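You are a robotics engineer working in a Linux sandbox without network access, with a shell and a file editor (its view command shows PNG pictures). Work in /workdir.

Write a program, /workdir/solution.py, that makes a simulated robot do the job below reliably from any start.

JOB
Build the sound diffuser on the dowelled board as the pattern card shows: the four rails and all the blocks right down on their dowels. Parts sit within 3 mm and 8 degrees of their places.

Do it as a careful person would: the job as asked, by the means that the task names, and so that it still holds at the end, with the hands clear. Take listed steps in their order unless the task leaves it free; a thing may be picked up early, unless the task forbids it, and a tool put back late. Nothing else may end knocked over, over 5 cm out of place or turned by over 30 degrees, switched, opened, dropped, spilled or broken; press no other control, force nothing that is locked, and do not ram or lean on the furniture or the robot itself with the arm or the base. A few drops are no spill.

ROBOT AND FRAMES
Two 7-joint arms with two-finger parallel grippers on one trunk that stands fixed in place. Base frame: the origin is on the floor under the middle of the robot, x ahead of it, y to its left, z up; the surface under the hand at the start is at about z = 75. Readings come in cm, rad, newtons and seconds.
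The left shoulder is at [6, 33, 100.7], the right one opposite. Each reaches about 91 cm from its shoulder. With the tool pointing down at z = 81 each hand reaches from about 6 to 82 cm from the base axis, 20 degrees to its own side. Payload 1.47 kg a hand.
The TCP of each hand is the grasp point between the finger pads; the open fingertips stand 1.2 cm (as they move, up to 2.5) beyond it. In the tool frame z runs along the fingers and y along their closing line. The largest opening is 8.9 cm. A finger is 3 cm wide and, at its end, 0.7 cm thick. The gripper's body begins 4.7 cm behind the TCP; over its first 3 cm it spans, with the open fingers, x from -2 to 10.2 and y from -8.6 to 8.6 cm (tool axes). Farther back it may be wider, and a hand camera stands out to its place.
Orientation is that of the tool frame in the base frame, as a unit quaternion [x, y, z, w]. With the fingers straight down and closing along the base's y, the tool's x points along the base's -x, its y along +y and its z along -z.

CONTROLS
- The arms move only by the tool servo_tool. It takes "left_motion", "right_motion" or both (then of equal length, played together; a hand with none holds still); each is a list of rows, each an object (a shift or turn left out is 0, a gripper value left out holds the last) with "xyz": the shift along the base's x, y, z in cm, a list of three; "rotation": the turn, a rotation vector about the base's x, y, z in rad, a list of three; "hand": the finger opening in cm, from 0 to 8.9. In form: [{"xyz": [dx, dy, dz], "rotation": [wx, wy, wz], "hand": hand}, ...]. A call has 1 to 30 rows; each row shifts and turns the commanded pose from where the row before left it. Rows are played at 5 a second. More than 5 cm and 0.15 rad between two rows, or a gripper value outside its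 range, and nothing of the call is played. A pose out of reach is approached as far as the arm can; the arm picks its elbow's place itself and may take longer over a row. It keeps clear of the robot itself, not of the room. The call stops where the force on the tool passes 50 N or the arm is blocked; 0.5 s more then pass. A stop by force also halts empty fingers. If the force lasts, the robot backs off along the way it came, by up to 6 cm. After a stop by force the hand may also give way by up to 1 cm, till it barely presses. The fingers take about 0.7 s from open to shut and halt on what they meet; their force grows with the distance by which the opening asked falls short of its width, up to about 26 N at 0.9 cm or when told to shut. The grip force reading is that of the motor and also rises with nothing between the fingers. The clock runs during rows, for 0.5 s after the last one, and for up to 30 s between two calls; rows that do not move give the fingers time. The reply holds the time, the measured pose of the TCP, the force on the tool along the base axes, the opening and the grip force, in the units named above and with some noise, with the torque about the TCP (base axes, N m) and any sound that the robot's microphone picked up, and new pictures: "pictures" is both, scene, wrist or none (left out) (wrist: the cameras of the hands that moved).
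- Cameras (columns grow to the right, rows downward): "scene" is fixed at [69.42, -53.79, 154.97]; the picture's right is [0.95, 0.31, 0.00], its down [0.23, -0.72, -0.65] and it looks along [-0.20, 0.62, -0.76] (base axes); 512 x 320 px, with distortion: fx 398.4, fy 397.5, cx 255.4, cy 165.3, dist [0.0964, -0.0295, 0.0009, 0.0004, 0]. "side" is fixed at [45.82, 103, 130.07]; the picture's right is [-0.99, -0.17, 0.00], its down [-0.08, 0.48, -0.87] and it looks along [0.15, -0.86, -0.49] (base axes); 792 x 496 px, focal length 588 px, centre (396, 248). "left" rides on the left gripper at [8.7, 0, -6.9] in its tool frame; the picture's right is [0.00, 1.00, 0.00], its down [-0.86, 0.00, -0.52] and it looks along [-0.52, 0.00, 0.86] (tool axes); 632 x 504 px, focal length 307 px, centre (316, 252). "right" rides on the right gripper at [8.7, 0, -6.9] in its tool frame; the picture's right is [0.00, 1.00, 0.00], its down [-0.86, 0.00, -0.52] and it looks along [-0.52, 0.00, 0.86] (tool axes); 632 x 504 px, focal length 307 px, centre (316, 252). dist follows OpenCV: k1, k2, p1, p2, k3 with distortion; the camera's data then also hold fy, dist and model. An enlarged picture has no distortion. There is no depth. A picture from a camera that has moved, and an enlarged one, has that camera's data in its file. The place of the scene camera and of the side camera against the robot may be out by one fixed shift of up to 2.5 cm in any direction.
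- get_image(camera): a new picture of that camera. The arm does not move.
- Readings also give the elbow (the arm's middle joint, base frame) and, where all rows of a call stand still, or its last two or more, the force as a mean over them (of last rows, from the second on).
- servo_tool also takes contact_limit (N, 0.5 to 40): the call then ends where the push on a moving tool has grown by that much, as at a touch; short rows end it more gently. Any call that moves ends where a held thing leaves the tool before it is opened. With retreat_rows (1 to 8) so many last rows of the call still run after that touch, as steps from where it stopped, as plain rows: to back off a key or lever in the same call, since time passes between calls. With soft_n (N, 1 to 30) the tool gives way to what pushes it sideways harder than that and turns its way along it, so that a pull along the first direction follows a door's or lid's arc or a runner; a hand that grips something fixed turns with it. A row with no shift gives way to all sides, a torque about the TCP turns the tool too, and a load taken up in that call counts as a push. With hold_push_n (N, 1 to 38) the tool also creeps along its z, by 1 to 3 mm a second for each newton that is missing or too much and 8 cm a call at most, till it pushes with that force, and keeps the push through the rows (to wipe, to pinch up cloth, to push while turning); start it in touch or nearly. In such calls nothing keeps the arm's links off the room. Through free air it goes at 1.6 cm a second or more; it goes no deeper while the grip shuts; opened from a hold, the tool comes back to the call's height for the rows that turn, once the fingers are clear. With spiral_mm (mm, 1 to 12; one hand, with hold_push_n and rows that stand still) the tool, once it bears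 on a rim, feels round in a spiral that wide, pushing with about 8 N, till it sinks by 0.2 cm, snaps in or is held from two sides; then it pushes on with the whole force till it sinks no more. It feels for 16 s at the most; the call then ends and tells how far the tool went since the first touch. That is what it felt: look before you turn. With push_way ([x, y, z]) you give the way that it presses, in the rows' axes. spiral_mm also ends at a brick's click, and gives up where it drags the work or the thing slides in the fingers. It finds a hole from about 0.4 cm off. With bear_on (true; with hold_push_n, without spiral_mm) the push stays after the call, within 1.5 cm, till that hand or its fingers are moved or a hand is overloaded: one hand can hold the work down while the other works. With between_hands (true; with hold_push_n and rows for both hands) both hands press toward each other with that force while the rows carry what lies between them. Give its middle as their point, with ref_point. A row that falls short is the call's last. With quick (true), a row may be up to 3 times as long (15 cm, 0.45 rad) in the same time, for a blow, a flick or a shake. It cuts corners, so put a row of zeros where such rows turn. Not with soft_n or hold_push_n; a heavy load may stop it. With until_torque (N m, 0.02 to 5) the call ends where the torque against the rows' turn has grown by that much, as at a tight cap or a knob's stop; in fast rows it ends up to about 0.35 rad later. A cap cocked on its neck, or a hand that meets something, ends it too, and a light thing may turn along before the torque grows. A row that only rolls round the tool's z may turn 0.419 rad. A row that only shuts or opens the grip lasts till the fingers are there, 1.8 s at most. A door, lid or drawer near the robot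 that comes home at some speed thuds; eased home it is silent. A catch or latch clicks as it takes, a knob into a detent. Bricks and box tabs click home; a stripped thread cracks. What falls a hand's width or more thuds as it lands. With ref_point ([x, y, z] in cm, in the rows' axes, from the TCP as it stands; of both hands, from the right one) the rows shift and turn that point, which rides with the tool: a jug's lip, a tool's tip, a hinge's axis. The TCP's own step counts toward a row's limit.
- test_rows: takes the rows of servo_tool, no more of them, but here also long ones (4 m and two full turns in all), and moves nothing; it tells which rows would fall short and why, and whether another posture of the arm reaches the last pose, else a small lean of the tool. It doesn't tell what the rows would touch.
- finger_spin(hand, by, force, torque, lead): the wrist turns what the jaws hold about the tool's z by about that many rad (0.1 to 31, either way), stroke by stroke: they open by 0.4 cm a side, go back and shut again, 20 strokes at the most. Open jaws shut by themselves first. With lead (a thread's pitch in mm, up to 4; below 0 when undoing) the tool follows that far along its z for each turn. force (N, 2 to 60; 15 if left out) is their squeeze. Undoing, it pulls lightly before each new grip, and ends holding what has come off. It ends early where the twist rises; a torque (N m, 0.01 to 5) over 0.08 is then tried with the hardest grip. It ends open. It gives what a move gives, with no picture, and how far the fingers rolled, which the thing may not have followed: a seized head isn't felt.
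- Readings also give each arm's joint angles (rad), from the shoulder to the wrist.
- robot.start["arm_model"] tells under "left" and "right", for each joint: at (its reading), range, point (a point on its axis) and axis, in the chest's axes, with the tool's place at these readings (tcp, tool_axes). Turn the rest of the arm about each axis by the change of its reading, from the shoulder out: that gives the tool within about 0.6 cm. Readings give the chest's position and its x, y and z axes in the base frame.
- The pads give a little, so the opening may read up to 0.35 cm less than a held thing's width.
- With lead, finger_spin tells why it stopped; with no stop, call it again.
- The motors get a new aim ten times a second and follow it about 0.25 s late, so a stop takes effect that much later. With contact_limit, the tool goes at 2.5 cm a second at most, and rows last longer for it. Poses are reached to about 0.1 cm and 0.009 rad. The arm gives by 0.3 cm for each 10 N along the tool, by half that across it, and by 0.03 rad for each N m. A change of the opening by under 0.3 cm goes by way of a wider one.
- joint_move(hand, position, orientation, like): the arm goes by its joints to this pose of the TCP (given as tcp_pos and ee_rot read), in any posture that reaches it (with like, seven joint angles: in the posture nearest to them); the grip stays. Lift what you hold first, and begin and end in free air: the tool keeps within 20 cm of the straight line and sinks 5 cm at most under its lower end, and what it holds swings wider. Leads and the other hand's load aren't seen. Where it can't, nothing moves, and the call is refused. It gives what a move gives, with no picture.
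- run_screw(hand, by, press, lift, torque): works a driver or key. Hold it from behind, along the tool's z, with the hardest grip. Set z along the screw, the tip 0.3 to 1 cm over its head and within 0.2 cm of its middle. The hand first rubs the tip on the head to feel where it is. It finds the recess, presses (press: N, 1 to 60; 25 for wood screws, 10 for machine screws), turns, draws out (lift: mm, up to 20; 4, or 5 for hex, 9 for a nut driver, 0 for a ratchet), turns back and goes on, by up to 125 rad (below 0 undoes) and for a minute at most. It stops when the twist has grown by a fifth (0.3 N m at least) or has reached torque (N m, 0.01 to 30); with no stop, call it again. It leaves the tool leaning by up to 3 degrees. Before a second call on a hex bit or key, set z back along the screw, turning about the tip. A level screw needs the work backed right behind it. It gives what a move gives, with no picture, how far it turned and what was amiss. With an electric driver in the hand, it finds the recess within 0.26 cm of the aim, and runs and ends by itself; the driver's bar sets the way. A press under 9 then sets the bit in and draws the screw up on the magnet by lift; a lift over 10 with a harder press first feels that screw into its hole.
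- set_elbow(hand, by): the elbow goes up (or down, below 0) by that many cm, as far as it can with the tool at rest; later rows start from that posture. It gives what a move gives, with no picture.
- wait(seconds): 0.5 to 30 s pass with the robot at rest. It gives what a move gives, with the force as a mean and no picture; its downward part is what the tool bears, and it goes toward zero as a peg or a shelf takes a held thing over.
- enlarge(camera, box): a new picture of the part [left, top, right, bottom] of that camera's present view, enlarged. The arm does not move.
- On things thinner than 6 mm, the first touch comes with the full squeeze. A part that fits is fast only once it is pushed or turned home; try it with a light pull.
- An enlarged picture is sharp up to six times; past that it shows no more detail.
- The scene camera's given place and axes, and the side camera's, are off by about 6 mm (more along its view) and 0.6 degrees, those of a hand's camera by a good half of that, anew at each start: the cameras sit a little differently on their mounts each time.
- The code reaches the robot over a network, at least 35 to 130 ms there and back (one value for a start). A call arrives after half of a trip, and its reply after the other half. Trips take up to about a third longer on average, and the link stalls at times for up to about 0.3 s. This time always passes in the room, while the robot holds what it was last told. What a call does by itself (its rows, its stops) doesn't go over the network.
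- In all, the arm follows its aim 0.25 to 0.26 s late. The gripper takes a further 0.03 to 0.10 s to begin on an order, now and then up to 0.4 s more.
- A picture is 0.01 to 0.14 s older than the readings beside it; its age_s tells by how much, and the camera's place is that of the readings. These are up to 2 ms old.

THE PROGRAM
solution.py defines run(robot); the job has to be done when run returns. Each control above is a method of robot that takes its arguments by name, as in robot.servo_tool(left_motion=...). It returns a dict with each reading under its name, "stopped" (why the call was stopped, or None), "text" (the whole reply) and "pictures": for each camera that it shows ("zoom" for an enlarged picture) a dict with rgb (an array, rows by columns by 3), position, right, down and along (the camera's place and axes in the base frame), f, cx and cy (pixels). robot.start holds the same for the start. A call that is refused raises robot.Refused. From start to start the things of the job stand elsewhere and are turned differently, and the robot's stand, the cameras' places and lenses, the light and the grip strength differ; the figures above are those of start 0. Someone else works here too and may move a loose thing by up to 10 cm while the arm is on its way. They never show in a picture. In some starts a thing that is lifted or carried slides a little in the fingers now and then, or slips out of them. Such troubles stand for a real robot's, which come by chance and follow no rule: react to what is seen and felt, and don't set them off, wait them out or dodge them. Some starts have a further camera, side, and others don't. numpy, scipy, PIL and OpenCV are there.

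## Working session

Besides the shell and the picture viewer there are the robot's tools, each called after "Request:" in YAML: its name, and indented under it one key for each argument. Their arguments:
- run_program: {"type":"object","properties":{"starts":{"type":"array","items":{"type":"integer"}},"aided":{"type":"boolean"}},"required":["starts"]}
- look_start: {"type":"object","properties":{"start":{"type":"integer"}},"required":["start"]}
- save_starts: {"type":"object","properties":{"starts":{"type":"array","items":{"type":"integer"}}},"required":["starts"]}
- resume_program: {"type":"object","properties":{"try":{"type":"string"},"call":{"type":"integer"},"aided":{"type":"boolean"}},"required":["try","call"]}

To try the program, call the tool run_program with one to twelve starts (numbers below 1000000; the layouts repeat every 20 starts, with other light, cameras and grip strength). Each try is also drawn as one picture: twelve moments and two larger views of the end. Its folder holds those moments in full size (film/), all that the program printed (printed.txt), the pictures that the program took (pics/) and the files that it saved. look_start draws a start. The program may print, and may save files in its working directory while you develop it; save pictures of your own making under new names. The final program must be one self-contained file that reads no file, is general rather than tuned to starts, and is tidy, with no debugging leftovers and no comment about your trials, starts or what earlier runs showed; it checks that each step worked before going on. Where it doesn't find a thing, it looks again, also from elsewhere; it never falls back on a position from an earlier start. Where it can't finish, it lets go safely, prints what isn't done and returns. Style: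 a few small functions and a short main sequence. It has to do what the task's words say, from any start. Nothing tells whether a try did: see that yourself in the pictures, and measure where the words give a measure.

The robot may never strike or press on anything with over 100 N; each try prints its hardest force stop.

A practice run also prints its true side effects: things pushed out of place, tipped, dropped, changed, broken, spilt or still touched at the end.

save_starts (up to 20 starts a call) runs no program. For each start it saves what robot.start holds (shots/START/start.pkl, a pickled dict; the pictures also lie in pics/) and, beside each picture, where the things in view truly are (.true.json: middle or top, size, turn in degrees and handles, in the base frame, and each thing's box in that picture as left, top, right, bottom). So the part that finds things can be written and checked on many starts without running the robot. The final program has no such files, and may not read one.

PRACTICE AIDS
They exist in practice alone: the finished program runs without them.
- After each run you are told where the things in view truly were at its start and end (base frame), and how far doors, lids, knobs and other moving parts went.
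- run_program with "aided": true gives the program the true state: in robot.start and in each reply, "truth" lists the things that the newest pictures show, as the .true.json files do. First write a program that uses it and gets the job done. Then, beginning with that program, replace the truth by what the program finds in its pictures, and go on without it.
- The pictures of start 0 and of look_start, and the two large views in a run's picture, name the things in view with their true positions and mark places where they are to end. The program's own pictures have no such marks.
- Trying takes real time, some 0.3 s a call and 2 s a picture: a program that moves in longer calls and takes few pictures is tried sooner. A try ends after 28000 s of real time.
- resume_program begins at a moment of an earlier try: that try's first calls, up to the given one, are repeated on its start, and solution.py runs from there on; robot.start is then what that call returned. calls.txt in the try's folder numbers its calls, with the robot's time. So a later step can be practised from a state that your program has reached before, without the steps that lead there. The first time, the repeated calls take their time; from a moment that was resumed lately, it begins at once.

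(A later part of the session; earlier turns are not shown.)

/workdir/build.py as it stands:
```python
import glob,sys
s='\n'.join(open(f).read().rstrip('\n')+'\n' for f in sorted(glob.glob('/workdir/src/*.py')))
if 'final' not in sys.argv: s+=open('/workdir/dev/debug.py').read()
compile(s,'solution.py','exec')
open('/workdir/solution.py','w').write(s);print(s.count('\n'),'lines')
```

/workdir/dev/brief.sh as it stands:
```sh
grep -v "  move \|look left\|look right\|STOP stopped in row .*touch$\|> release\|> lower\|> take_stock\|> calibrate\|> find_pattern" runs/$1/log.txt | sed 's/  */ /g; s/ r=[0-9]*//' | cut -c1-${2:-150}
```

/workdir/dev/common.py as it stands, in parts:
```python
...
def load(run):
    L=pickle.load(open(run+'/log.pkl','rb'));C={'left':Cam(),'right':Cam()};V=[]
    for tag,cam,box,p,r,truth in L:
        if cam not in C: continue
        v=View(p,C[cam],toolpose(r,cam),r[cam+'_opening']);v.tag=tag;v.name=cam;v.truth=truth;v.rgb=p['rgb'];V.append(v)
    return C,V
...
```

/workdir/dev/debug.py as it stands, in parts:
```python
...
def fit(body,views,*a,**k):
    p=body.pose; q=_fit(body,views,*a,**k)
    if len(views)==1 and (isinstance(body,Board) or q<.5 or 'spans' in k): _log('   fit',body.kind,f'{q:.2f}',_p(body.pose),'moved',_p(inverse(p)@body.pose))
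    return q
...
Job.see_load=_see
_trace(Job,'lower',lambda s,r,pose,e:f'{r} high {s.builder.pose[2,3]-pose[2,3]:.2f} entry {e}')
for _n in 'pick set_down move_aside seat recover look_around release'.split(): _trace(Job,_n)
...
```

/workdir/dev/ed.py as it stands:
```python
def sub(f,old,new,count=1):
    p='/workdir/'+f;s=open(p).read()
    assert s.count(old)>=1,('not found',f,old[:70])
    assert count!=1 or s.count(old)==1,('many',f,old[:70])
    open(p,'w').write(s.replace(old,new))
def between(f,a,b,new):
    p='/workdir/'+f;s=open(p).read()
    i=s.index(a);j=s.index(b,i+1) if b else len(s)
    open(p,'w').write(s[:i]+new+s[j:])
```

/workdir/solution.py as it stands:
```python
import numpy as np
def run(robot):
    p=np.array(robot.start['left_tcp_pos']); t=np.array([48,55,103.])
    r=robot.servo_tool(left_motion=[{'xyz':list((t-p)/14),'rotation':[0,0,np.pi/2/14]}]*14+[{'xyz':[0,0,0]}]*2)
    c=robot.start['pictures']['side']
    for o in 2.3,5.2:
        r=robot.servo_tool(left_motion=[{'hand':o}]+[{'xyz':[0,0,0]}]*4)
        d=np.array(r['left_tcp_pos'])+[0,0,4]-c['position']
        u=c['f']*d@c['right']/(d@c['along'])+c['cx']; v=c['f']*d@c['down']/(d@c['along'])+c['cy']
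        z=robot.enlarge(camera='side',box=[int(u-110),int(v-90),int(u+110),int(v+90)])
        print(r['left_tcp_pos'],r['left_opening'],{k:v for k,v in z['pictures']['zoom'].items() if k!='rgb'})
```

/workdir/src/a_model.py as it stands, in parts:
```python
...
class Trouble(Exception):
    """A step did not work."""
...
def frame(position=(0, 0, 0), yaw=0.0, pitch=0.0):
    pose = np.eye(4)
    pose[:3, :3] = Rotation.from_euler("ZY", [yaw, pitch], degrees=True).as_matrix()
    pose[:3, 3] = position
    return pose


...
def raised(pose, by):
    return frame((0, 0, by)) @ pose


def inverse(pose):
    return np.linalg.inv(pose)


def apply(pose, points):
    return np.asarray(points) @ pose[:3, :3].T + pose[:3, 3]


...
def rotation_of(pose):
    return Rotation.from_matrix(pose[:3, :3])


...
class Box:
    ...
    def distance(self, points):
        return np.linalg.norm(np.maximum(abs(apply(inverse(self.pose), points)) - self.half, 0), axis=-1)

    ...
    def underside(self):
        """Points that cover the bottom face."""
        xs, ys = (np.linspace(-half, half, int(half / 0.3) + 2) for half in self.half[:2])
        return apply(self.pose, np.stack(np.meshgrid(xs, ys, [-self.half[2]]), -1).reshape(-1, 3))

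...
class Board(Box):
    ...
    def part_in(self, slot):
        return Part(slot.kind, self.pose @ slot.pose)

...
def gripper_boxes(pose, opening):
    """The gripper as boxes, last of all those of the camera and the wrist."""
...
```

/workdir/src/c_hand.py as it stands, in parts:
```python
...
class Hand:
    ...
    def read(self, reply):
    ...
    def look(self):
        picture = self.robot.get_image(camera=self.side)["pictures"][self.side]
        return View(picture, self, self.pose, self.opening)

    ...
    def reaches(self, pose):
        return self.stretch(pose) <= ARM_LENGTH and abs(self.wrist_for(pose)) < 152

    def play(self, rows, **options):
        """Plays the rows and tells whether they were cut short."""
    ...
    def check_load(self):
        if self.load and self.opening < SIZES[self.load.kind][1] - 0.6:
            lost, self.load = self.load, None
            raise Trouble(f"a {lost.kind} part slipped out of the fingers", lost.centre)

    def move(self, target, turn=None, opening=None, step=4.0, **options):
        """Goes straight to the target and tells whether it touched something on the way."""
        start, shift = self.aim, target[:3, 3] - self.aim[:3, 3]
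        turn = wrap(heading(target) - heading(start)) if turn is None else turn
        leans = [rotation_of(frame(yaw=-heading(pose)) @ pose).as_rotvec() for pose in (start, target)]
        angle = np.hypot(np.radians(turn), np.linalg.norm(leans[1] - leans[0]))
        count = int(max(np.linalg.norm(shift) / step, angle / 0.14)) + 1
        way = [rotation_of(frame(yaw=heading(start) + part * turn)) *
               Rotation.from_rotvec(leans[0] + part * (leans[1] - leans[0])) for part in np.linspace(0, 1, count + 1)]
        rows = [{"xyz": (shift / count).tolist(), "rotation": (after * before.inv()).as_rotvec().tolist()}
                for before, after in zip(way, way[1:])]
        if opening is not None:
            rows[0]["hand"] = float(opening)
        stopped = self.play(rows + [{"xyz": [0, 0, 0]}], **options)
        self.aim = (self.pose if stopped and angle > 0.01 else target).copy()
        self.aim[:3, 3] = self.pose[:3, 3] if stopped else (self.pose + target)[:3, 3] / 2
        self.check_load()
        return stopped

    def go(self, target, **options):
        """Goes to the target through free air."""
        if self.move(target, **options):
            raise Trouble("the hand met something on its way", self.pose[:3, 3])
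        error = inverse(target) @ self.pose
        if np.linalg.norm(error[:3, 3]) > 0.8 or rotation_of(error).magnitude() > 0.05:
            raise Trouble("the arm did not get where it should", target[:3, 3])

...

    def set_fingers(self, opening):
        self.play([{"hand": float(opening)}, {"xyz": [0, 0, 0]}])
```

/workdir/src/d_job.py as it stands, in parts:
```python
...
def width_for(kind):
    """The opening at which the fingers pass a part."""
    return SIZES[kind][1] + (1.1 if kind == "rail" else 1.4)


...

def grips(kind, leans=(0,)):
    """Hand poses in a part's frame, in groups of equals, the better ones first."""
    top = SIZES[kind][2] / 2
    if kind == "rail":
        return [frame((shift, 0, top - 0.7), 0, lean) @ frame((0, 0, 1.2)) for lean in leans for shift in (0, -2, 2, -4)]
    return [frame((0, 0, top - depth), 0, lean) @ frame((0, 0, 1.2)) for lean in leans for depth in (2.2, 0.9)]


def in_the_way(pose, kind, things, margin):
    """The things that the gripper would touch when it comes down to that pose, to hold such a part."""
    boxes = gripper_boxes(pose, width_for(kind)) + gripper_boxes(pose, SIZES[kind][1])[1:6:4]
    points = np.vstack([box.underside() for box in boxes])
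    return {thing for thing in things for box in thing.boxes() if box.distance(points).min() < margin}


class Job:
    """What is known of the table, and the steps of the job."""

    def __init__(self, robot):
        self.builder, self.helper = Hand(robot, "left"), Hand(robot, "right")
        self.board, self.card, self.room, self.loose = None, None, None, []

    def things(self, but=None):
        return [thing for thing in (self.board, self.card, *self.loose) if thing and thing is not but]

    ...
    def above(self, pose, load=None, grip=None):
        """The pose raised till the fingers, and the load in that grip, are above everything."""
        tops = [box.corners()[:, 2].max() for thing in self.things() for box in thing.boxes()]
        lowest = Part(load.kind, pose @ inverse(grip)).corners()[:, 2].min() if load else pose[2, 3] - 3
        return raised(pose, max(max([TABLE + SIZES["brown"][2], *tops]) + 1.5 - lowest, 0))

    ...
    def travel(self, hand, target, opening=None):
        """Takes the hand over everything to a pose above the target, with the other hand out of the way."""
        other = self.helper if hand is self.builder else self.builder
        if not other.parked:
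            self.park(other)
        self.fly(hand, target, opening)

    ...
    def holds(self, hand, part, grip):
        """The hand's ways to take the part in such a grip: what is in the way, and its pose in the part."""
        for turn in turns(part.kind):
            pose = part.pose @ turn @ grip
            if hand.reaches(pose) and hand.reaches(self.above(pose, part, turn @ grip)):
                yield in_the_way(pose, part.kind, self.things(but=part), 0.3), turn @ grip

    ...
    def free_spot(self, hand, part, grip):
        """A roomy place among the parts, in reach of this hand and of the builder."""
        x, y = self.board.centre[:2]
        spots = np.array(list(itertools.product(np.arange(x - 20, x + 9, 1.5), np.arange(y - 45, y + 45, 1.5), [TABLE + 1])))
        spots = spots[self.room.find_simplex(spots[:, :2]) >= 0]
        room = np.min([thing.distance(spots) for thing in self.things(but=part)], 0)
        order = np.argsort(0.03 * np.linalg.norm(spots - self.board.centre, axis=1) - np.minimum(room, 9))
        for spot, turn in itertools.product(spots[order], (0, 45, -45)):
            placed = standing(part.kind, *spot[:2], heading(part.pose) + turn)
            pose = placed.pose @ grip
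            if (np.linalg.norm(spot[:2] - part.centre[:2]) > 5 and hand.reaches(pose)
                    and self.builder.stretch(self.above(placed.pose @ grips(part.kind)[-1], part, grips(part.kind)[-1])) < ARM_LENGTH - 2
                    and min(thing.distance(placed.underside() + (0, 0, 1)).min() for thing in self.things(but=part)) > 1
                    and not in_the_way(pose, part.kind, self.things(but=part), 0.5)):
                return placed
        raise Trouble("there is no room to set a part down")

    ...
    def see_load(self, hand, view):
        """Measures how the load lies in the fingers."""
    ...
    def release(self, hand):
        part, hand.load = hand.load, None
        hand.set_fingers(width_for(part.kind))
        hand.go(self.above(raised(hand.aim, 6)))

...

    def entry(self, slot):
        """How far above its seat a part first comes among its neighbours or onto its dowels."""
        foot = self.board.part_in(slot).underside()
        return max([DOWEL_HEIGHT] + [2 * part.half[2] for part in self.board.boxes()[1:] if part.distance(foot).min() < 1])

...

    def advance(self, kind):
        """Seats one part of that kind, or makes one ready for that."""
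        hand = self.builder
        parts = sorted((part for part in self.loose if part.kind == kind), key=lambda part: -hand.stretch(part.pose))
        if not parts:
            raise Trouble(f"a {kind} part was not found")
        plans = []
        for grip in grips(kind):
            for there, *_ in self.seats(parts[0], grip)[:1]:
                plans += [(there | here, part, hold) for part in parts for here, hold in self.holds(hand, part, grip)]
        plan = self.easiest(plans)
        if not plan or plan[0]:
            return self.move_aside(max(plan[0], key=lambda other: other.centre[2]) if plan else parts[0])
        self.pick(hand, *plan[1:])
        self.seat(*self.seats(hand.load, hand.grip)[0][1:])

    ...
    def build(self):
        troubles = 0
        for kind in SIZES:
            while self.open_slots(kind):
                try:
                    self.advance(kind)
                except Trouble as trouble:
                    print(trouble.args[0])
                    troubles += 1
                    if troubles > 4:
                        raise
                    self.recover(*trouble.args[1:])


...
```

```bash
cd /workdir && python3 - <<'E'
exec(open('/workdir/dev/ed.py').read())
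sub('src/c_hand.py','''        self.aim[:3, 3] = self.pose[:3, 3] if stopped else (self.pose + target)[:3, 3] / 2
''','''        short = stopped or np.linalg.norm((self.pose - target)[:3, 3]) > 0.8
        self.aim[:3, 3] = self.pose[:3, 3] if short else (self.pose + target)[:3, 3] / 2
''')
sub('src/c_hand.py','''    def set_fingers(self''','''    def press(self):
        """Pushes down lightly and gives way to the sides, so that a hole slides onto its dowel."""
        self.play([{"xyz": [0, 0, 0]}] * 16, hold_push_n=6, soft_n=1, push_way=[0, 0, -1])
        self.aim = self.pose.copy()
        self.check_load()

    def set_fingers(self''')
f='src/d_job.py'
sub(f,'(1.1 if kind == "rail" else 1.4)','(0.8 if kind == "rail" else 1.2)')
between(f,'def grips(','class Job','''def grips(kind, leans=(0,)):
    """Hand poses in a part's frame, the better ones first."""
    depths, shifts = ((0.7, -0.1), (0, -2, 2, -4)) if kind == "rail" else ((2.2, 0.9), (0,))
    return [frame((shift, 0, SIZES[kind][2] / 2 - depth), 0, lean) @ frame((0, 0, 1.2))
            for lean, depth, shift in itertools.product(leans, depths, shifts)]


def in_the_way(pose, kind, things, margin):
    """The things that the gripper would touch when it comes down to that pose, to hold such a part."""
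    boxes = gripper_boxes(pose, width_for(kind)) + gripper_boxes(pose, SIZES[kind][1])[1:7:5]
    points = np.vstack([box.underside() for box in boxes])
    return {thing for thing in things for box in thing.boxes() if box.distance(points).min() < margin}


''')
sub(f,'in_the_way(pose, part.kind, self.things(but=part), 0.3), turn @ grip','in_the_way(pose, part.kind, self.things(but=part), 0.25), turn @ grip')
sub(f,'''> 5 and hand.reaches(pose)
''','''> 5 and hand.reaches(pose)
                    and hand.reaches(self.above(pose, part, grip))
''')
between(f,'    def entry(self','    def advance(','''    def way_in(self, slot):
        """How far above its seat a part first comes among its neighbours, and a shift that keeps it off them."""
        foot = self.board.part_in(slot).underside()
        near = [part for part in self.board.boxes()[1:] if part.distance(foot).min() < 1]
        shifts = apply(self.board.pose, list(itertools.product((0, -0.12, 0.12), (0, -0.12, 0.12), [0])))
        shifts -= self.board.centre
        cost = [sum(np.exp(-part.distance(foot + shift).min() / 0.1) for part in near) + 0.1 * np.linalg.norm(shift)
                for shift in shifts]
        return max([DOWEL_HEIGHT] + [2 * part.half[2] for part in near]), shifts[np.argmin(cost)]

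    def line_up(self, slot, turn):
        """Measures the board and the load, and gives the hand's pose at the seat."""
        hand = self.builder
        view = hand.look()
        if fit(self.board, [view], [*self.loose, hand.load], spans=(0.6, 0.6, 0.04)) < 0.4:
            raise Trouble("the board is not where it was")
        if self.see_load(hand, view) < 0.3:
            raise Trouble("the part is not seen in the fingers")
        return self.board.pose @ slot.pose @ turn @ hand.grip

    def lower(self, pose, entry, aside):
        """Lowers the load gently, keeping its foot in line, and tells whether it came right down."""
        hand = self.builder
        foot = apply(inverse(hand.grip), (0, 0, -hand.load.half[2]))
        hand.go(raised(frame(aside) @ pose, entry + 0.7))
        for height, shift in (max(entry - 0.5, 2.2), aside), (2.2, aside), (2.0, 0 * aside):
            target = raised(frame(shift) @ pose, height)
            target[:2, 3] += (pose - hand.pose)[:2, :3] @ foot
            if hand.move(target, step=0.35, contact_limit=4):
                return False
        hand.press()
        return hand.pose[2, 3] < pose[2, 3] + 0.25

    def seat(self, slot, turn):
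        """Puts the load onto its dowels, and lets go once it is right down."""
        hand = self.builder
        self.travel(hand, self.board.pose @ slot.pose @ turn @ hand.grip)
        pose = self.line_up(slot, turn)
        entry, aside = self.way_in(slot)
        hand.go(raised(pose, entry + 1.3), contact_limit=6)
        for nudge in (0, 0), (0, 0), (0.15, 0), (-0.15, 0), (0, 0.15), (0, -0.15):
            pose = frame((*nudge, 0)) @ self.line_up(slot, turn)
            if self.lower(pose, entry, aside):
                slot.filled = True
                return self.release(hand)
            hand.move(raised(hand.aim, pose[2, 3] + entry + 1.3 - hand.aim[2, 3]), step=1)
        raise Trouble(f"a {slot.kind} part does not go onto its dowels")

''')
sub('dev/debug.py',"lambda s,r,pose,e:f'{r} high {s.builder.pose[2,3]-pose[2,3]:.2f} entry {e}')","lambda s,r,pose,e,a:f'{r} high {s.builder.pose[2,3]-pose[2,3]:.2f} entry {e} off {(s.builder.pose@inverse(s.builder.grip)@[0,0,-s.builder.load.half[2],1]-pose@inverse(s.builder.grip)@[0,0,-s.builder.load.half[2],1])[:2]} turn {np.degrees(rotation_of(s.builder.pose@inverse(pose)).as_rotvec()).round(1)} aside {a[:2]}')")
sub(f,'if troubles > 4','if troubles > 6')
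E
python3 build.py
```

```text
1022 lines
```

Request:
run_program:
  starts: [0,1,2,3,4,5,7,13]

```text
start 0: the program ran to its end; ended at 1230 s after 574 calls; force stops 0; side effects: none; picture: runs/013_start0/film.png
truly, at the start (base frame, cm): dowelled board middle [55.8, 18.0, 76.7], turned -96.0 degrees; edge rail middle [55.0, 36.6, 76.3], turned -3.0 degrees; edge rail middle [56.8, 32.8, 76.3], turned 0.0 degrees; edge rail middle [55.7, 4.0, 76.3], turned -1.0 degrees; edge rail middle [60.1, -2.0, 76.3], turned -7.0 degrees; short diffuser block middle [50.7, 56.8, 77.5], turned -81.0 degrees; short diffuser block middle [41.0, 41.9, 77.5], turned -90.0 degrees; short diffuser block middle [40.3, -0.3, 77.5], turned -112.0 degrees; short diffuser block middle [45.9, -17.2, 77.5], turned -83.0 degrees; middle diffuser block middle [58.9, 56.3, 78.8], turned -64.0 degrees; middle diffuser block middle [52.0, 44.2, 78.8], turned -93.0 degrees; middle diffuser block middle [49.8, -8.0, 78.8], turned -81.0 degrees; middle diffuser block middle [53.7, -19.8, 78.8], turned -124.0 degrees; long diffuser block middle [64.7, 42.2, 80.0], turned -85.0 degrees; long diffuser block middle [58.1, 44.5, 80.0], turned -81.0 degrees; long diffuser block middle [57.9, -9.1, 80.0], turned -89.0 degrees
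truly, at the end (base frame, cm): dowelled board middle [55.8, 18.0, 76.7], turned -96.0 degrees; edge rail middle [55.6, 8.5, 78.1], turned -6.0 degrees; edge rail middle [46.3, 18.2, 78.1], turned 84.0 degrees; edge rail middle [55.9, 27.6, 78.1], turned 174.0 degrees; edge rail middle [65.3, 17.8, 78.1], turned -96.0 degrees; short diffuser block middle [49.6, 20.8, 79.3], turned -95.0 degrees; short diffuser block middle [48.7, 12.3, 79.3], turned 84.0 degrees; short diffuser block middle [57.7, 15.7, 79.3], turned 84.0 degrees; short diffuser block middle [54.3, 24.7, 79.3], turned -5.0 degrees; middle diffuser block middle [53.4, 16.1, 80.5], turned -6.0 degrees; middle diffuser block middle [58.1, 19.9, 80.5], turned -96.0 degrees; middle diffuser block middle [61.5, 10.9, 80.5], turned 174.0 degrees; middle diffuser block middle [50.0, 25.1, 80.5], turned -6.0 degrees; long diffuser block middle [58.6, 24.2, 81.8], turned 174.0 degrees; long diffuser block middle [49.1, 16.5, 81.8], turned -5.0 degrees; long diffuser block middle [62.4, 19.5, 81.8], turned 84.0 degrees
a brown part slipped out of the fingers
a brown part slipped out of the fingers
a brown part slipped out of the fingers
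a brown part was not found
a brown part was not found
a brown part was not found
a brown part was not found
Not done: a brown part was not found

start 1: the program ran to its end; ended at 958 s after 446 calls; force stops 0; side effects: none; picture: runs/013_start1/film.png
truly, at the start (base frame, cm): dowelled board middle [49.9, 22.8, 76.7], turned -100.0 degrees; edge rail middle [48.4, 42.8, 76.3], turned -11.0 degrees; edge rail middle [48.1, 37.6, 76.3], turned 2.0 degrees; edge rail middle [47.9, 8.0, 76.3], turned -2.0 degrees; edge rail middle [51.1, 3.1, 76.3], turned 6.0 degrees; short diffuser block middle [38.7, 60.1, 77.5], turned -104.0 degrees; short diffuser block middle [34.6, 46.2, 77.5], turned -86.0 degrees; short diffuser block middle [37.2, -0.3, 77.5], turned -74.0 degrees; short diffuser block middle [36.3, -7.9, 77.5], turned -73.0 degrees; middle diffuser block middle [46.3, 62.4, 78.8], turned 53.0 degrees; middle diffuser block middle [45.0, 51.7, 78.8], turned -66.0 degrees; middle diffuser block middle [45.8, -2.9, 78.8], turned -69.0 degrees; middle diffuser block middle [48.6, -13.5, 78.8], turned 144.0 degrees; long diffuser block middle [53.9, 59.2, 80.0], turned -93.0 degrees; long diffuser block middle [53.4, 51.0, 80.0], turned -125.0 degrees; long diffuser block middle [56.7, -3.8, 80.0], turned -117.0 degrees
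truly, at the end (base frame, cm): dowelled board middle [49.9, 22.8, 76.7], turned -100.0 degrees; edge rail middle [50.8, 32.3, 78.1], turned -10.0 degrees; edge rail middle [49.2, 13.3, 78.1], turned -10.0 degrees; edge rail middle [59.4, 22.0, 78.1], turned 80.0 degrees; edge rail middle [40.5, 23.5, 78.1], turned -100.0 degrees; short diffuser block middle [42.5, 17.5, 79.3], turned 170.0 degrees; short diffuser block middle [51.7, 20.3, 79.3], turned 81.0 degrees; short diffuser block middle [43.9, 26.0, 79.3], turned 81.0 degrees; short diffuser block middle [48.9, 29.5, 79.3], turned -10.0 degrees; middle diffuser block middle [47.5, 21.0, 80.5], turned -100.0 degrees; middle diffuser block middle [44.7, 30.2, 80.5], turned -100.0 degrees; middle diffuser block middle [52.4, 24.5, 80.5], turned -10.0 degrees; middle diffuser block middle [55.2, 15.4, 80.5], turned -9.0 degrees; long diffuser block middle [43.2, 21.7, 81.8], turned 80.0 degrees; long diffuser block middle [53.2, 28.8, 81.8], turned -9.0 degrees; long diffuser block middle [46.7, 16.8, 81.8], turned 80.0 degrees
a cream part slipped out of the fingers
a cream part was not found
a cream part was not found
a teal part slipped out of the fingers
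a teal part was not found
a teal part was not found
a teal part was not found
Not done: a teal part was not found

start 2: the program ran to its end; ended at 1114 s after 521 calls; force stops 0; side effects: none; picture: runs/013_start2/film.png
truly, at the start (base frame, cm): dowelled board middle [53.6, 8.5, 76.7], turned -86.0 degrees; edge rail middle [56.1, 27.7, 76.3], turned 1.0 degrees; edge rail middle [54.8, 23.6, 76.3], turned -2.0 degrees; edge rail middle [58.9, -6.9, 76.3], turned 0.0 degrees; edge rail middle [61.6, -10.9, 76.3], turned -1.0 degrees; short diffuser block middle [40.0, 43.3, 77.5], turned -109.0 degrees; short diffuser block middle [41.4, 31.9, 77.5], turned -67.0 degrees; short diffuser block middle [45.7, -17.2, 77.5], turned -110.0 degrees; short diffuser block middle [56.9, -36.3, 77.5], turned 134.0 degrees; middle diffuser block middle [50.5, 41.2, 78.8], turned -77.0 degrees; middle diffuser block middle [49.6, 33.1, 78.8], turned -92.0 degrees; middle diffuser block middle [40.9, -9.6, 78.8], turned -93.0 degrees; middle diffuser block middle [53.2, -24.3, 78.8], turned -50.0 degrees; long diffuser block middle [58.0, 46.0, 80.0], turned -103.0 degrees; long diffuser block middle [58.0, 33.7, 80.0], turned -93.0 degrees; long diffuser block middle [58.3, -17.0, 80.0], turned -104.0 degrees
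truly, at the end (base frame, cm): dowelled board middle [53.6, 8.5, 76.7], turned -86.0 degrees; edge rail middle [63.0, 9.8, 78.1], turned -86.0 degrees; edge rail middle [52.1, 17.9, 78.1], turned 4.0 degrees; edge rail middle [44.2, 7.1, 78.1], turned -86.0 degrees; edge rail middle [54.9, -1.0, 78.1], turned -176.0 degrees; short diffuser block middle [55.9, 6.5, 79.3], turned -87.0 degrees; short diffuser block middle [51.0, 14.8, 79.3], turned -177.0 degrees; short diffuser block middle [47.0, 10.2, 79.3], turned 93.0 degrees; short diffuser block middle [47.5, 1.6, 79.3], turned 93.0 degrees; middle diffuser block middle [51.6, 6.2, 80.5], turned -86.0 degrees; middle diffuser block middle [55.6, 10.8, 80.5], turned -87.0 degrees; middle diffuser block middle [60.4, 2.4, 80.5], turned -87.0 degrees; middle diffuser block middle [46.7, 14.5, 80.5], turned 93.0 degrees; long diffuser block middle [47.3, 5.9, 81.8], turned 3.0 degrees; long diffuser block middle [55.3, 15.0, 81.8], turned -86.0 degrees; long diffuser block middle [51.9, 1.9, 81.8], turned -176.0 degrees
the arm did not get where it should

start 3: the program ran to its end; ended at 984 s after 485 calls; force stops 0; side effects: none; picture: runs/013_start3/film.png
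truly, at the start (base frame, cm): dowelled board middle [54.9, 24.7, 76.7], turned -88.0 degrees; edge rail middle [56.9, 42.4, 76.3], turned 5.0 degrees; edge rail middle [56.8, 37.8, 76.3], turned 0.0 degrees; edge rail middle [62.9, 9.2, 76.3], turned 3.0 degrees; edge rail middle [59.4, 3.9, 76.3], turned 3.0 degrees; short diffuser block middle [41.2, 55.8, 77.5], turned -71.0 degrees; short diffuser block middle [41.8, 45.3, 77.5], turned -64.0 degrees; short diffuser block middle [42.5, 0.0, 77.5], turned -65.0 degrees; short diffuser block middle [43.5, -13.4, 77.5], turned -78.0 degrees; middle diffuser block middle [50.2, 58.2, 78.8], turned -59.0 degrees; middle diffuser block middle [39.7, 36.9, 78.8], turned -87.0 degrees; middle diffuser block middle [53.8, -3.2, 78.8], turned -95.0 degrees; middle diffuser block middle [51.5, -12.5, 78.8], turned -62.0 degrees; long diffuser block middle [58.4, 56.0, 80.0], turned -82.0 degrees; long diffuser block middle [64.5, 49.5, 80.0], turned -79.0 degrees; long diffuser block middle [60.6, -3.9, 80.0], turned -92.0 degrees
truly, at the end (base frame, cm): dowelled board middle [54.7, 24.9, 76.7], turned -89.0 degrees; edge rail middle [64.1, 25.9, 78.1], turned -89.0 degrees; edge rail middle [45.2, 24.0, 78.1], turned 91.0 degrees; edge rail middle [53.7, 34.4, 78.1], turned 1.0 degrees; edge rail middle [55.6, 15.4, 78.1], turned -179.0 degrees; short diffuser block middle [56.9, 22.8, 79.3], turned 91.0 degrees; short diffuser block middle [48.4, 18.3, 79.3], turned 1.0 degrees; short diffuser block middle [48.2, 26.9, 79.3], turned 91.0 degrees; short diffuser block middle [52.4, 31.3, 79.3], turned 1.0 degrees; middle diffuser block middle [52.5, 22.7, 80.5], turned 1.0 degrees; middle diffuser block middle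 [48.1, 31.2, 80.5], turned 1.0 degrees; middle diffuser block middle [56.8, 27.1, 80.5], turned 1.0 degrees; middle diffuser block middle [61.2, 18.6, 80.5], turned -178.0 degrees; long diffuser block middle [52.6, 18.4, 81.8], turned 1.0 degrees; long diffuser block middle [48.2, 22.6, 81.8], turned 2.0 degrees; long diffuser block middle [56.7, 31.4, 81.8], turned -89.0 degrees

start 4: the program ran to its end; ended at 988 s after 460 calls; force stops 0; side effects: none; picture: runs/013_start4/film.png
truly, at the start (base frame, cm): dowelled board middle [50.0, 17.3, 76.7], turned -89.0 degrees; edge rail middle [51.0, 37.5, 76.3], turned -1.0 degrees; edge rail middle [49.6, 32.7, 76.3], turned 174.0 degrees; edge rail middle [55.5, 2.9, 76.3], turned 1.0 degrees; edge rail middle [51.9, -1.5, 76.3], turned 0.0 degrees; short diffuser block middle [38.9, 54.6, 77.5], turned -117.0 degrees; short diffuser block middle [36.5, 38.9, 77.5], turned -87.0 degrees; short diffuser block middle [35.5, -6.9, 77.5], turned -108.0 degrees; short diffuser block middle [36.8, -13.4, 77.5], turned -95.0 degrees; middle diffuser block middle [53.9, 58.4, 78.8], turned -179.0 degrees; middle diffuser block middle [45.4, 42.1, 78.8], turned -89.0 degrees; middle diffuser block middle [35.5, 1.1, 78.8], turned -60.0 degrees; middle diffuser block middle [45.8, -19.9, 78.8], turned -75.0 degrees; long diffuser block middle [54.6, 51.2, 80.0], turned -65.0 degrees; long diffuser block middle [54.0, 42.3, 80.0], turned -88.0 degrees; long diffuser block middle [53.5, -7.5, 80.0], turned -113.0 degrees
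truly, at the end (base frame, cm): dowelled board middle [50.0, 17.3, 76.7], turned -89.0 degrees; edge rail middle [51.0, 7.8, 78.1], turned -179.0 degrees; edge rail middle [49.1, 26.7, 78.1], turned -179.0 degrees; edge rail middle [40.5, 16.3, 78.1], turned -89.0 degrees; edge rail middle [59.5, 18.2, 78.1], turned 91.0 degrees; short diffuser block middle [52.2, 15.1, 79.3], turned -179.0 degrees; short diffuser block middle [43.7, 10.7, 79.3], turned 91.0 degrees; short diffuser block middle [47.7, 23.6, 79.3], turned -89.0 degrees; short diffuser block middle [43.5, 19.3, 79.3], turned 1.0 degrees; middle diffuser block middle [47.9, 15.0, 80.5], turned -89.0 degrees; middle diffuser block middle [43.5, 23.6, 80.5], turned -89.0 degrees; middle diffuser block middle [52.1, 19.4, 80.5], turned 1.0 degrees; middle diffuser block middle [56.6, 10.9, 80.5], turned -178.0 degrees; long diffuser block middle [62.5, 55.6, 77.1], turned -87.0 degrees; long diffuser block middle [48.0, 10.8, 81.8], turned -179.0 degrees; long diffuser block middle [43.6, 15.0, 81.8], turned 1.0 degrees
a rail part slipped out of the fingers
a teal part slipped out of the fingers
a teal part was not found
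a teal part was not found
a teal part was not found
a teal part was not found
a teal part was not found
Not done: a teal part was not found

start 5: the program ran to its end; ended at 1087 s after 525 calls; force stops 0; side effects: none; picture: runs/013_start5/film.png
truly, at the start (base frame, cm): dowelled board middle [55.0, 23.9, 76.7], turned -84.0 degrees; edge rail middle [57.7, 42.7, 76.3], turned 0.0 degrees; edge rail middle [54.4, 38.5, 76.3], turned -5.0 degrees; edge rail middle [58.6, 7.3, 76.3], turned 0.0 degrees; edge rail middle [58.2, 3.1, 76.3], turned 0.0 degrees; short diffuser block middle [44.5, 56.9, 77.5], turned -67.0 degrees; short diffuser block middle [40.5, 41.7, 77.5], turned -84.0 degrees; short diffuser block middle [43.7, -7.2, 77.5], turned -84.0 degrees; short diffuser block middle [44.9, -21.4, 77.5], turned -49.0 degrees; middle diffuser block middle [51.3, 61.7, 78.8], turned -96.0 degrees; middle diffuser block middle [51.6, 48.5, 78.8], turned -98.0 degrees; middle diffuser block middle [52.9, -3.0, 78.8], turned -87.0 degrees; middle diffuser block middle [51.4, -10.6, 78.8], turned -84.0 degrees; long diffuser block middle [58.1, 57.2, 80.0], turned 16.0 degrees; long diffuser block middle [62.8, 48.9, 80.0], turned -118.0 degrees; long diffuser block middle [59.2, -2.0, 80.0], turned -92.0 degrees
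truly, at the end (base frame, cm): dowelled board middle [55.0, 23.9, 76.7], turned -84.0 degrees; edge rail middle [56.8, 14.6, 78.1], turned 6.0 degrees; edge rail middle [53.1, 33.2, 78.1], turned 6.0 degrees; edge rail middle [45.6, 22.1, 78.1], turned 96.0 degrees; edge rail middle [64.3, 25.7, 78.1], turned 96.0 degrees; short diffuser block middle [57.3, 22.0, 79.3], turned 6.0 degrees; short diffuser block middle [49.2, 16.8, 79.3], turned 97.0 degrees; short diffuser block middle [52.2, 30.1, 79.3], turned 6.0 degrees; short diffuser block middle [48.3, 25.3, 79.3], turned 96.0 degrees; middle diffuser block middle [56.9, 26.3, 80.5], turned 6.0 degrees; middle diffuser block middle [47.9, 29.6, 80.5], turned -84.0 degrees; middle diffuser block middle [53.0, 21.5, 80.5], turned 96.0 degrees; middle diffuser block middle [62.1, 18.2, 80.5], turned -174.0 degrees; long diffuser block middle [53.5, 17.2, 81.8], turned 96.0 degrees; long diffuser block middle [48.8, 21.1, 81.8], turned 97.0 degrees; long diffuser block middle [56.4, 30.5, 81.8], turned 7.0 degrees
a rail part does not go onto its dowels

start 7: the program ran to its end; ended at 232 s after 114 calls; force stops 0; side effects: diffuser rail is still touched; picture: runs/013_start7/film.png
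truly, at the start (base frame, cm): dowelled board middle [45.1, 11.4, 76.7], turned -91.0 degrees; edge rail middle [50.6, 34.4, 76.3], turned 2.0 degrees; edge rail middle [43.4, 28.1, 76.3], turned 5.0 degrees; edge rail middle [46.0, -1.8, 76.3], turned 1.0 degrees; edge rail middle [43.1, -5.4, 76.3], turned -2.0 degrees; short diffuser block middle [44.1, 51.5, 77.5], turned -174.0 degrees; short diffuser block middle [30.2, 37.2, 77.5], turned -65.0 degrees; short diffuser block middle [29.5, -1.0, 77.5], turned -82.0 degrees; short diffuser block middle [36.8, -12.2, 77.5], turned -66.0 degrees; middle diffuser block middle [36.6, 46.5, 78.8], turned -77.0 degrees; middle diffuser block middle [41.8, 40.2, 78.8], turned -81.0 degrees; middle diffuser block middle [43.5, -10.9, 78.8], turned -85.0 degrees; middle diffuser block middle [40.3, -23.3, 78.8], turned -99.0 degrees; long diffuser block middle [51.0, 49.9, 80.0], turned 166.0 degrees; long diffuser block middle [49.2, 40.4, 80.0], turned -117.0 degrees; long diffuser block middle [52.1, -10.9, 80.0], turned -85.0 degrees
truly, at the end (base frame, cm): dowelled board middle [45.0, 11.5, 76.7], turned -91.0 degrees; edge rail middle [50.6, 34.4, 76.3], turned 2.0 degrees; edge rail middle [44.3, 21.0, 78.1], turned -1.0 degrees; edge rail middle [35.5, 10.9, 78.1], turned -91.0 degrees; edge rail middle [28.1, 54.2, 106.0], turned 90.0 degrees; short diffuser block middle [44.1, 51.5, 77.5], turned -174.0 degrees; short diffuser block middle [30.2, 37.2, 77.5], turned -65.0 degrees; short diffuser block middle [29.5, -1.0, 77.5], turned -82.0 degrees; short diffuser block middle [36.8, -12.2, 77.5], turned -66.0 degrees; middle diffuser block middle [36.6, 46.5, 78.8], turned -77.0 degrees; middle diffuser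 block middle [41.8, 40.2, 78.8], turned -81.0 degrees; middle diffuser block middle [43.5, -10.9, 78.8], turned -85.0 degrees; middle diffuser block middle [40.3, -23.3, 78.8], turned -99.0 degrees; long diffuser block middle [51.0, 49.9, 80.0], turned 166.0 degrees; long diffuser block middle [49.2, 40.4, 80.0], turned -117.0 degrees; long diffuser block middle [52.1, -10.9, 80.0], turned -85.0 degrees
a rail part does not go onto its dowels
Not done: the hand met something on its way

start 13: the program ran to its end; ended at 418 s after 187 calls; force stops 0; side effects: diffuser cream is still touched; picture: runs/013_start13/film.png
truly, at the start (base frame, cm): dowelled board middle [52.1, 9.3, 76.7], turned -89.0 degrees; edge rail middle [51.9, 26.7, 76.3], turned 0.0 degrees; edge rail middle [51.6, 23.2, 76.3], turned 1.0 degrees; edge rail middle [45.4, -6.2, 76.3], turned 9.0 degrees; edge rail middle [51.8, -11.5, 76.3], turned 2.0 degrees; short diffuser block middle [39.7, 45.3, 77.5], turned -84.0 degrees; short diffuser block middle [37.4, 26.3, 77.5], turned -71.0 degrees; short diffuser block middle [35.0, -18.5, 77.5], turned -123.0 degrees; short diffuser block middle [36.5, -28.0, 77.5], turned -109.0 degrees; middle diffuser block middle [50.7, 41.1, 78.8], turned -89.0 degrees; middle diffuser block middle [46.3, 34.5, 78.8], turned -90.0 degrees; middle diffuser block middle [45.4, -17.4, 78.8], turned -88.0 degrees; middle diffuser block middle [45.6, -29.2, 78.8], turned -52.0 degrees; long diffuser block middle [57.2, 40.4, 80.0], turned -71.0 degrees; long diffuser block middle [54.4, 32.7, 80.0], turned -99.0 degrees; long diffuser block middle [54.6, -18.0, 80.0], turned 70.0 degrees
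truly, at the end (base frame, cm): dowelled board middle [52.1, 9.3, 76.7], turned -89.0 degrees; edge rail middle [61.6, 10.3, 78.1], turned -89.0 degrees; edge rail middle [53.1, -0.2, 78.1], turned -179.0 degrees; edge rail middle [51.1, 18.7, 78.1], turned -179.0 degrees; edge rail middle [42.6, 8.3, 78.1], turned -89.0 degrees; short diffuser block middle [28.1, 50.0, 105.0], turned -90.0 degrees; short diffuser block middle [37.4, 26.3, 77.5], turned -71.0 degrees; short diffuser block middle [45.6, 11.3, 79.3], turned 1.0 degrees; short diffuser block middle [49.8, 15.7, 79.3], turned 1.0 degrees; middle diffuser block middle [50.7, 41.1, 78.8], turned -89.0 degrees; middle diffuser block middle [46.3, 34.5, 78.8], turned -90.0 degrees; middle diffuser block middle [45.4, -17.4, 78.8], turned -88.0 degrees; middle diffuser block middle [45.6, -29.2, 78.8], turned -52.0 degrees; long diffuser block middle [57.2, 40.4, 80.0], turned -71.0 degrees; long diffuser block middle [33.7, -5.7, 80.0], turned -98.0 degrees; long diffuser block middle [54.6, -18.0, 80.0], turned 70.0 degrees
a rail part slipped out of the fingers
the hand met something on its way
Not done: the hand met something on its way
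```

```bash
cd /workdir; for s in 0 1 2 3 4 5 7 13; do echo "== $s lower ok $(grep -c 'lower True' runs/013_start$s/log.txt) fail $(grep -c 'lower False' runs/013_start$s/log.txt)"; grep -h "lower False\|TROUBLE" runs/013_start$s/log.txt | grep -v "not found" | sed 's/  */ /g; s/ r=[0-9]*//; s/< lower False//' | cut -c1-130; done
```

```text
== 0 lower ok 18 fail 1
[228 t=486]  high 0.27 entry 7.5 off [-0.01 0.08] turn [ 1.2 -0.1 0.1] aside [0.13 0.11]
[373 t=799] !!! TROUBLE a brown part slipped out of the fingers [55.28 -1.39 95.29]
[388 t=828] !!! TROUBLE a brown part slipped out of the fingers [54.84 -0.83 95.28]
[481 t=1032] !!! TROUBLE a brown part slipped out of the fingers [71.81 41.77 96.99]
== 1 lower ok 15 fail 0
[139 t=304] !!! TROUBLE a cream part slipped out of the fingers [38.7 60.02 92.17]
[374 t=807] !!! TROUBLE a teal part slipped out of the fingers [ 55.5 -11.51 94.72]
== 2 lower ok 20 fail 4
[63 t=153]  high 1.23 entry 2.6 off [0.02 0.05] turn [ 0.2 -0.4 0.4] aside [-0.01 0.12]
[99 t=221]  high 0.42 entry 2.6 off [-0.06 0.06] turn [ 0.1 -0. -0.1] aside [0.12 0.01]
[106 t=232]  high 1.34 entry 2.6 off [0.06 0.07] turn [ 0.8 -0. 0.5] aside [0.12 0.01]
[113 t=241]  high 1.35 entry 2.6 off [0.1 0.04] turn [-0.1 0.6 -0.1] aside [0.12 0.01]
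[256 t=558] !!! TROUBLE the arm did not get where it should [60.39 2.45 92.98]
== 3 lower ok 20 fail 5
[63 t=146]  high 1.37 entry 2.6 off [ 0.21 -0.04] turn [-0.1 -0.1 0. ] aside [0.12 0.01]
[86 t=185]  high 2.21 entry 2.6 off [-0. -0.04] turn [-0. -0.5 -0.1] aside [ 0.01 -0.12]
[93 t=195]  high 1.53 entry 2.6 off [ 0.05 -0.1 ] turn [ 0.5 -0.5 -0.2] aside [ 0.01 -0.12]
[97 t=199]  high 2.54 entry 2.6 off [-0. -0.09] turn [0. 0.5 0.3] aside [ 0.01 -0.12]
[104 t=208]  high 1.30 entry 2.6 off [0.07 0.1 ] turn [0.6 0.3 0.7] aside [ 0.01 -0.12]
== 4 lower ok 15 fail 2
[54 t=139] !!! TROUBLE a rail part slipped out of the fingers [50.64 31.66 90.42]
[140 t=321]  high 1.32 entry 2.6 off [-0.01 0.09] turn [-0. 0.1 0.1] aside [0.12 0. ]
[232 t=516]  high 4.59 entry 5.0 off [0.13 0.03] turn [-0.1 -0.1 0. ] aside [0. 0.]
[316 t=685] !!! TROUBLE a teal part slipped out of the fingers [54.63 51.14 94.41]
== 5 lower ok 20 fail 7
[90 t=205]  high 2.19 entry 2.6 off [ 0.07 -0.04] turn [0.9 0.4 0.2] aside [0.12 0.01]
[94 t=209]  high 2.22 entry 2.6 off [ 0.2 -0.1] turn [-0.2 0.2 0.4] aside [0.12 0.01]
[101 t=219]  high 2.09 entry 2.6 off [0.13 0.05] turn [ 0.4 -0.1 0.2] aside [0.12 0.01]
[108 t=228]  high 0.71 entry 2.6 off [0.01 0.06] turn [-0.2 0.3 0.1] aside [0.12 0.01]
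[115 t=238]  high 0.62 entry 2.6 off [-0.16 -0.02] turn [0.2 0.4 0.1] aside [0.12 0.01]
[119 t=243]  high 2.06 entry 2.6 off [0.22 0.02] turn [ 0.1 0.2 -0.2] aside [0.12 0.01]
[120 t=244] !!! TROUBLE a rail part does not go onto its dowels
[312 t=654]  high 4.53 entry 5.0 off [ 0.04 -0.08] turn [-0.5 0.2 0. ] aside [0. 0.]
== 7 lower ok 2 fail 7
[62 t=148]  high 1.40 entry 2.6 off [0. 0.02] turn [ 0.4 0.1 -0.1] aside [0. 0.12]
[83 t=188]  high 2.70 entry 2.6 off [ 0.16 -0.06] turn [ 0.7 -0.1 0.2] aside [ 0.12 -0. ]
[87 t=192]  high 2.57 entry 2.6 off [0.12 0.01] turn [ 1.2 -0.3 0.4] aside [ 0.12 -0. ]
[91 t=196]  high 2.68 entry 2.6 off [0.16 0.07] turn [ 1.5 -0.2 0.4] aside [ 0.12 -0. ]
[95 t=201]  high 2.44 entry 2.6 off [ 0.08 -0.03] turn [ 1.7 -0.4 0.3] aside [ 0.12 -0. ]
[99 t=205]  high 2.71 entry 2.6 off [ 0.24 -0.08] turn [ 2. -0.2 0.3] aside [ 0.12 -0. ]
[106 t=215]  high 0.75 entry 2.6 off [-0.03 -0.01] turn [ 1.3 -0.7 0.3] aside [ 0.12 -0. ]
[107 t=216] !!! TROUBLE a rail part does not go onto its dowels
[111 t=227] !!! TROUBLE the hand met something on its way [25.52 24.15 78.87]
== 13 lower ok 6 fail 2
[35 t=96] !!! TROUBLE a rail part slipped out of the fingers [45.47 -6.13 90.3 ]
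[121 t=283]  high 3.26 entry 2.6 off [0.23 0.11] turn [-0.4 -0.1 -0.2] aside [0.12 0.12]
[145 t=329]  high 0.51 entry 2.6 off [0.02 0.11] turn [ 0.3 0.1 -0.2] aside [ 0. -0.12]
[180 t=401] !!! TROUBLE the hand met something on its way [54.31 7.08 84.01]
[184 t=411] !!! TROUBLE the hand met something on its way [ 33.65 -17.76 80.63]
```

View /workdir/runs/013_start3/film.png

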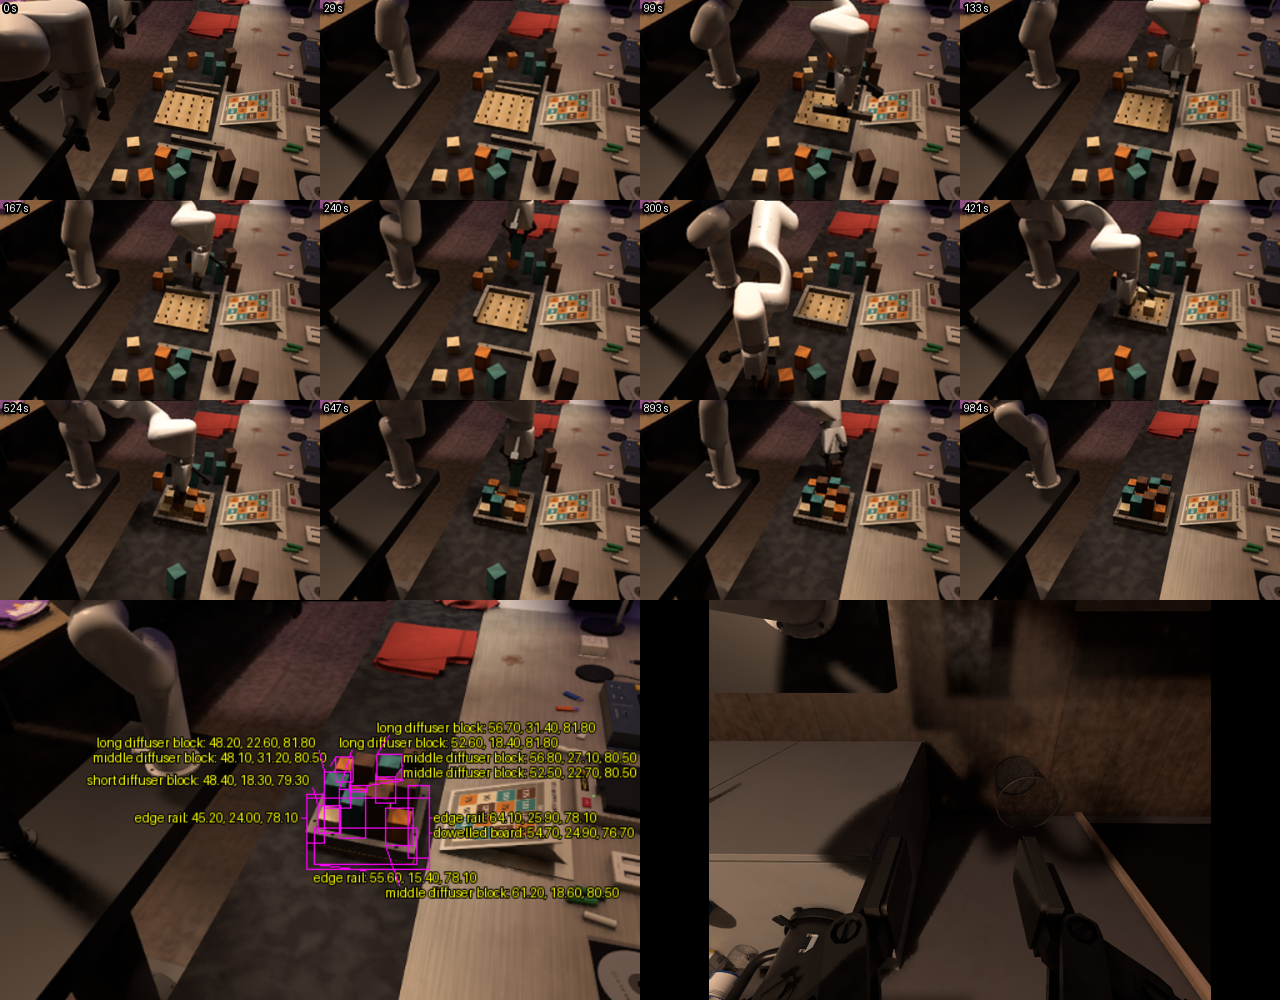

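```bash
cd /workdir && for s in 0 1 4 13; do echo == $s; grep -A14 "slipped" runs/013_start$s/log.txt | grep "slipped\|look \|take_stock .*\[" | sed 's/  */ /g; s/ r=[0-9]*//' | cut -c1-110 | tr '\n' ';' | cut -c1-700; echo; done; grep -B3 slipped runs/013_start0/log.txt | sed 's/  */ /g; s/ r=[0-9]*//' | cut -c1-170
```

```text
== 0
[373 t=799] !!! TROUBLE a brown part slipped out of the fingers [55.28 -1.39 95.29];[377 t=803] look right;[379 t=806] look right;[381 t=810] look right;[381 t=810] < take_stock brown[71.7 41.4] brown[70.7 54.8] brown[74.9 3.5] brown[55. -0.6][0, 0, 0, 0, 0];[388 t=828] !!! TROUBLE a brown part slipped out of the fingers [54.84 -0.83 95.28];[393 t=840] look right;[395 t=843] look right;[397 t=846] look right;[397 t=846] < take_stock brown[71.7 41.5] brown[70.7 54.9] brown[74.9 3.5][0, 0, 0, 0, 1];[481 t=1032] !!! TROUBLE a brown part slipped out of the fingers [71.81 41.77 96.99];[485 t=1038] look left;[487 t=1041] look left;[489 t=1045] look left;[489 t=1045] < take_stock [0, 0, 0, 0, 2];[4

== 1
[139 t=304] !!! TROUBLE a cream part slipped out of the fingers [38.7 60.02 92.17];[144 t=314] look left;[146 t=317] look left;[148 t=321] look left;[148 t=321] < take_stock orange[45.1 51.7] brown[63.3 47.6] cream[34.7 46.3] brown[73.8 51. ] brown[ 65.4 -11.;[150 t=325] look left;[374 t=807] !!! TROUBLE a teal part slipped out of the fingers [ 55.5 -11.51 94.72];[378 t=811] look right;[380 t=814] look right;[382 t=817] look right;[382 t=817] < take_stock brown[63.3 47.6] brown[73.9 51. ] brown[ 65.8 -11.3] brown[68.5 3.5][0, 0, 0, 1, 0];

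== 4
[54 t=139] !!! TROUBLE a rail part slipped out of the fingers [50.64 31.66 90.42];[58 t=144] look left;[60 t=147] look left;[62 t=151] look left;[62 t=151] < take_stock orange[35.4 1.2] cream[39.2 54.6] brown[ 60.5 -18.6] rail[51.1 37.5] brown[65.6 50.9] ;[316 t=685] !!! TROUBLE a teal part slipped out of the fingers [54.63 51.14 94.41];[320 t=690] look left;[322 t=693] look left;[324 t=696] look left;[324 t=696] < take_stock brown[ 60.7 -18.1] brown[65.5 51.1] brown[65.8 -5.7] brown[71.6 40.8] teal[ 52.7 -16.;[326 t=700] look left;

== 13
[35 t=96] !!! TROUBLE a rail part slipped out of the fingers [45.47 -6.13 90.3 ];[40 t=108] look right;[42 t=111] look right;[44 t=115] look right;[44 t=115] < take_stock orange[46.3 34.4] cream[ 35. -18.5] cream[39.7 45.3] orange[ 45.3 -17.3] brown[ 62.4 -;

[370 t=794] move r [ 65.5 -22.57 86.5 ] [96.5 0. 0. ] err [ 0.01 0.02 -0.06] [-0.33 0.14 0.34] F [-0.4 0. -0.5] [ 0.01 -0.01 -0.03] o 5.34 q7 91 93 st 54 6
[372 t=797] move r [ 65.51 -22.56 100.47] [96.5 0. 0. ] err [ 0.03 -0.04 0.18] [-0.33 0.14 0.34] F [ 0.3 -0.2 0.3] [ 0.01 -0.04 -0.01] o 4.18 q7 92 93 st 58 
[372 t=797] > set_down right brown@[55.29 -1.46 81.25] [6.8 0. 0. ] 
[373 t=799] !!! TROUBLE a brown part slipped out of the fingers [55.28 -1.39 95.29]
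--
[385 t=822] move l [54.82 -0.76 91. ] [6.6 0. 0. ] err [-0.06 0.03 -0.11] [-0.09 -0.46 0.29] F [-0.3 0.4 0.4] [-0.01 -0.01 -0.03] o 5.34 q7 -151 -139 st 54 6
[386 t=825] move l [54.82 -0.76 86.5 ] [6.6 0. 0. ] err [ 0.02 -0.01 0. ] [-0.09 -0.46 0.29] F [-0.5 -0.4 0.8] [-0.01 -0.02 0. ] o 5.34 q7 -152 -139 st 53 6
[388 t=828] STOP stopped in row 5 (left hand): the held thing left the tool; the commanded pose is now the measured one
[388 t=828] !!! TROUBLE a brown part slipped out of the fingers [54.84 -0.83 95.28]
--
[478 t=1026] move l [71.38 41.73 90.93] [-168.7 20. 0. ] err [-0.09 0.05 -0.18] [-0.36 0.06 -0.1 ] F [-0.1 0.2 -0.3] [ 0.01 -0.02 -0.01] o 5.27 q7 -3 4 st 52 6
[479 t=1029] move l [71.38 41.73 86.43] [-168.7 20. 0. ] err [-0.1 0. -0.06] [-0.36 0.06 -0.1 ] F [ 0.4 -0.1 -0.1] [ 0. -0.03 0.02] o 5.27 q7 -3 4 st 51 6
[481 t=1032] STOP stopped in row 5 (left hand): the held thing left the tool; the commanded pose is now the measured one
[481 t=1032] !!! TROUBLE a brown part slipped out of the fingers [71.81 41.77 96.99]
```

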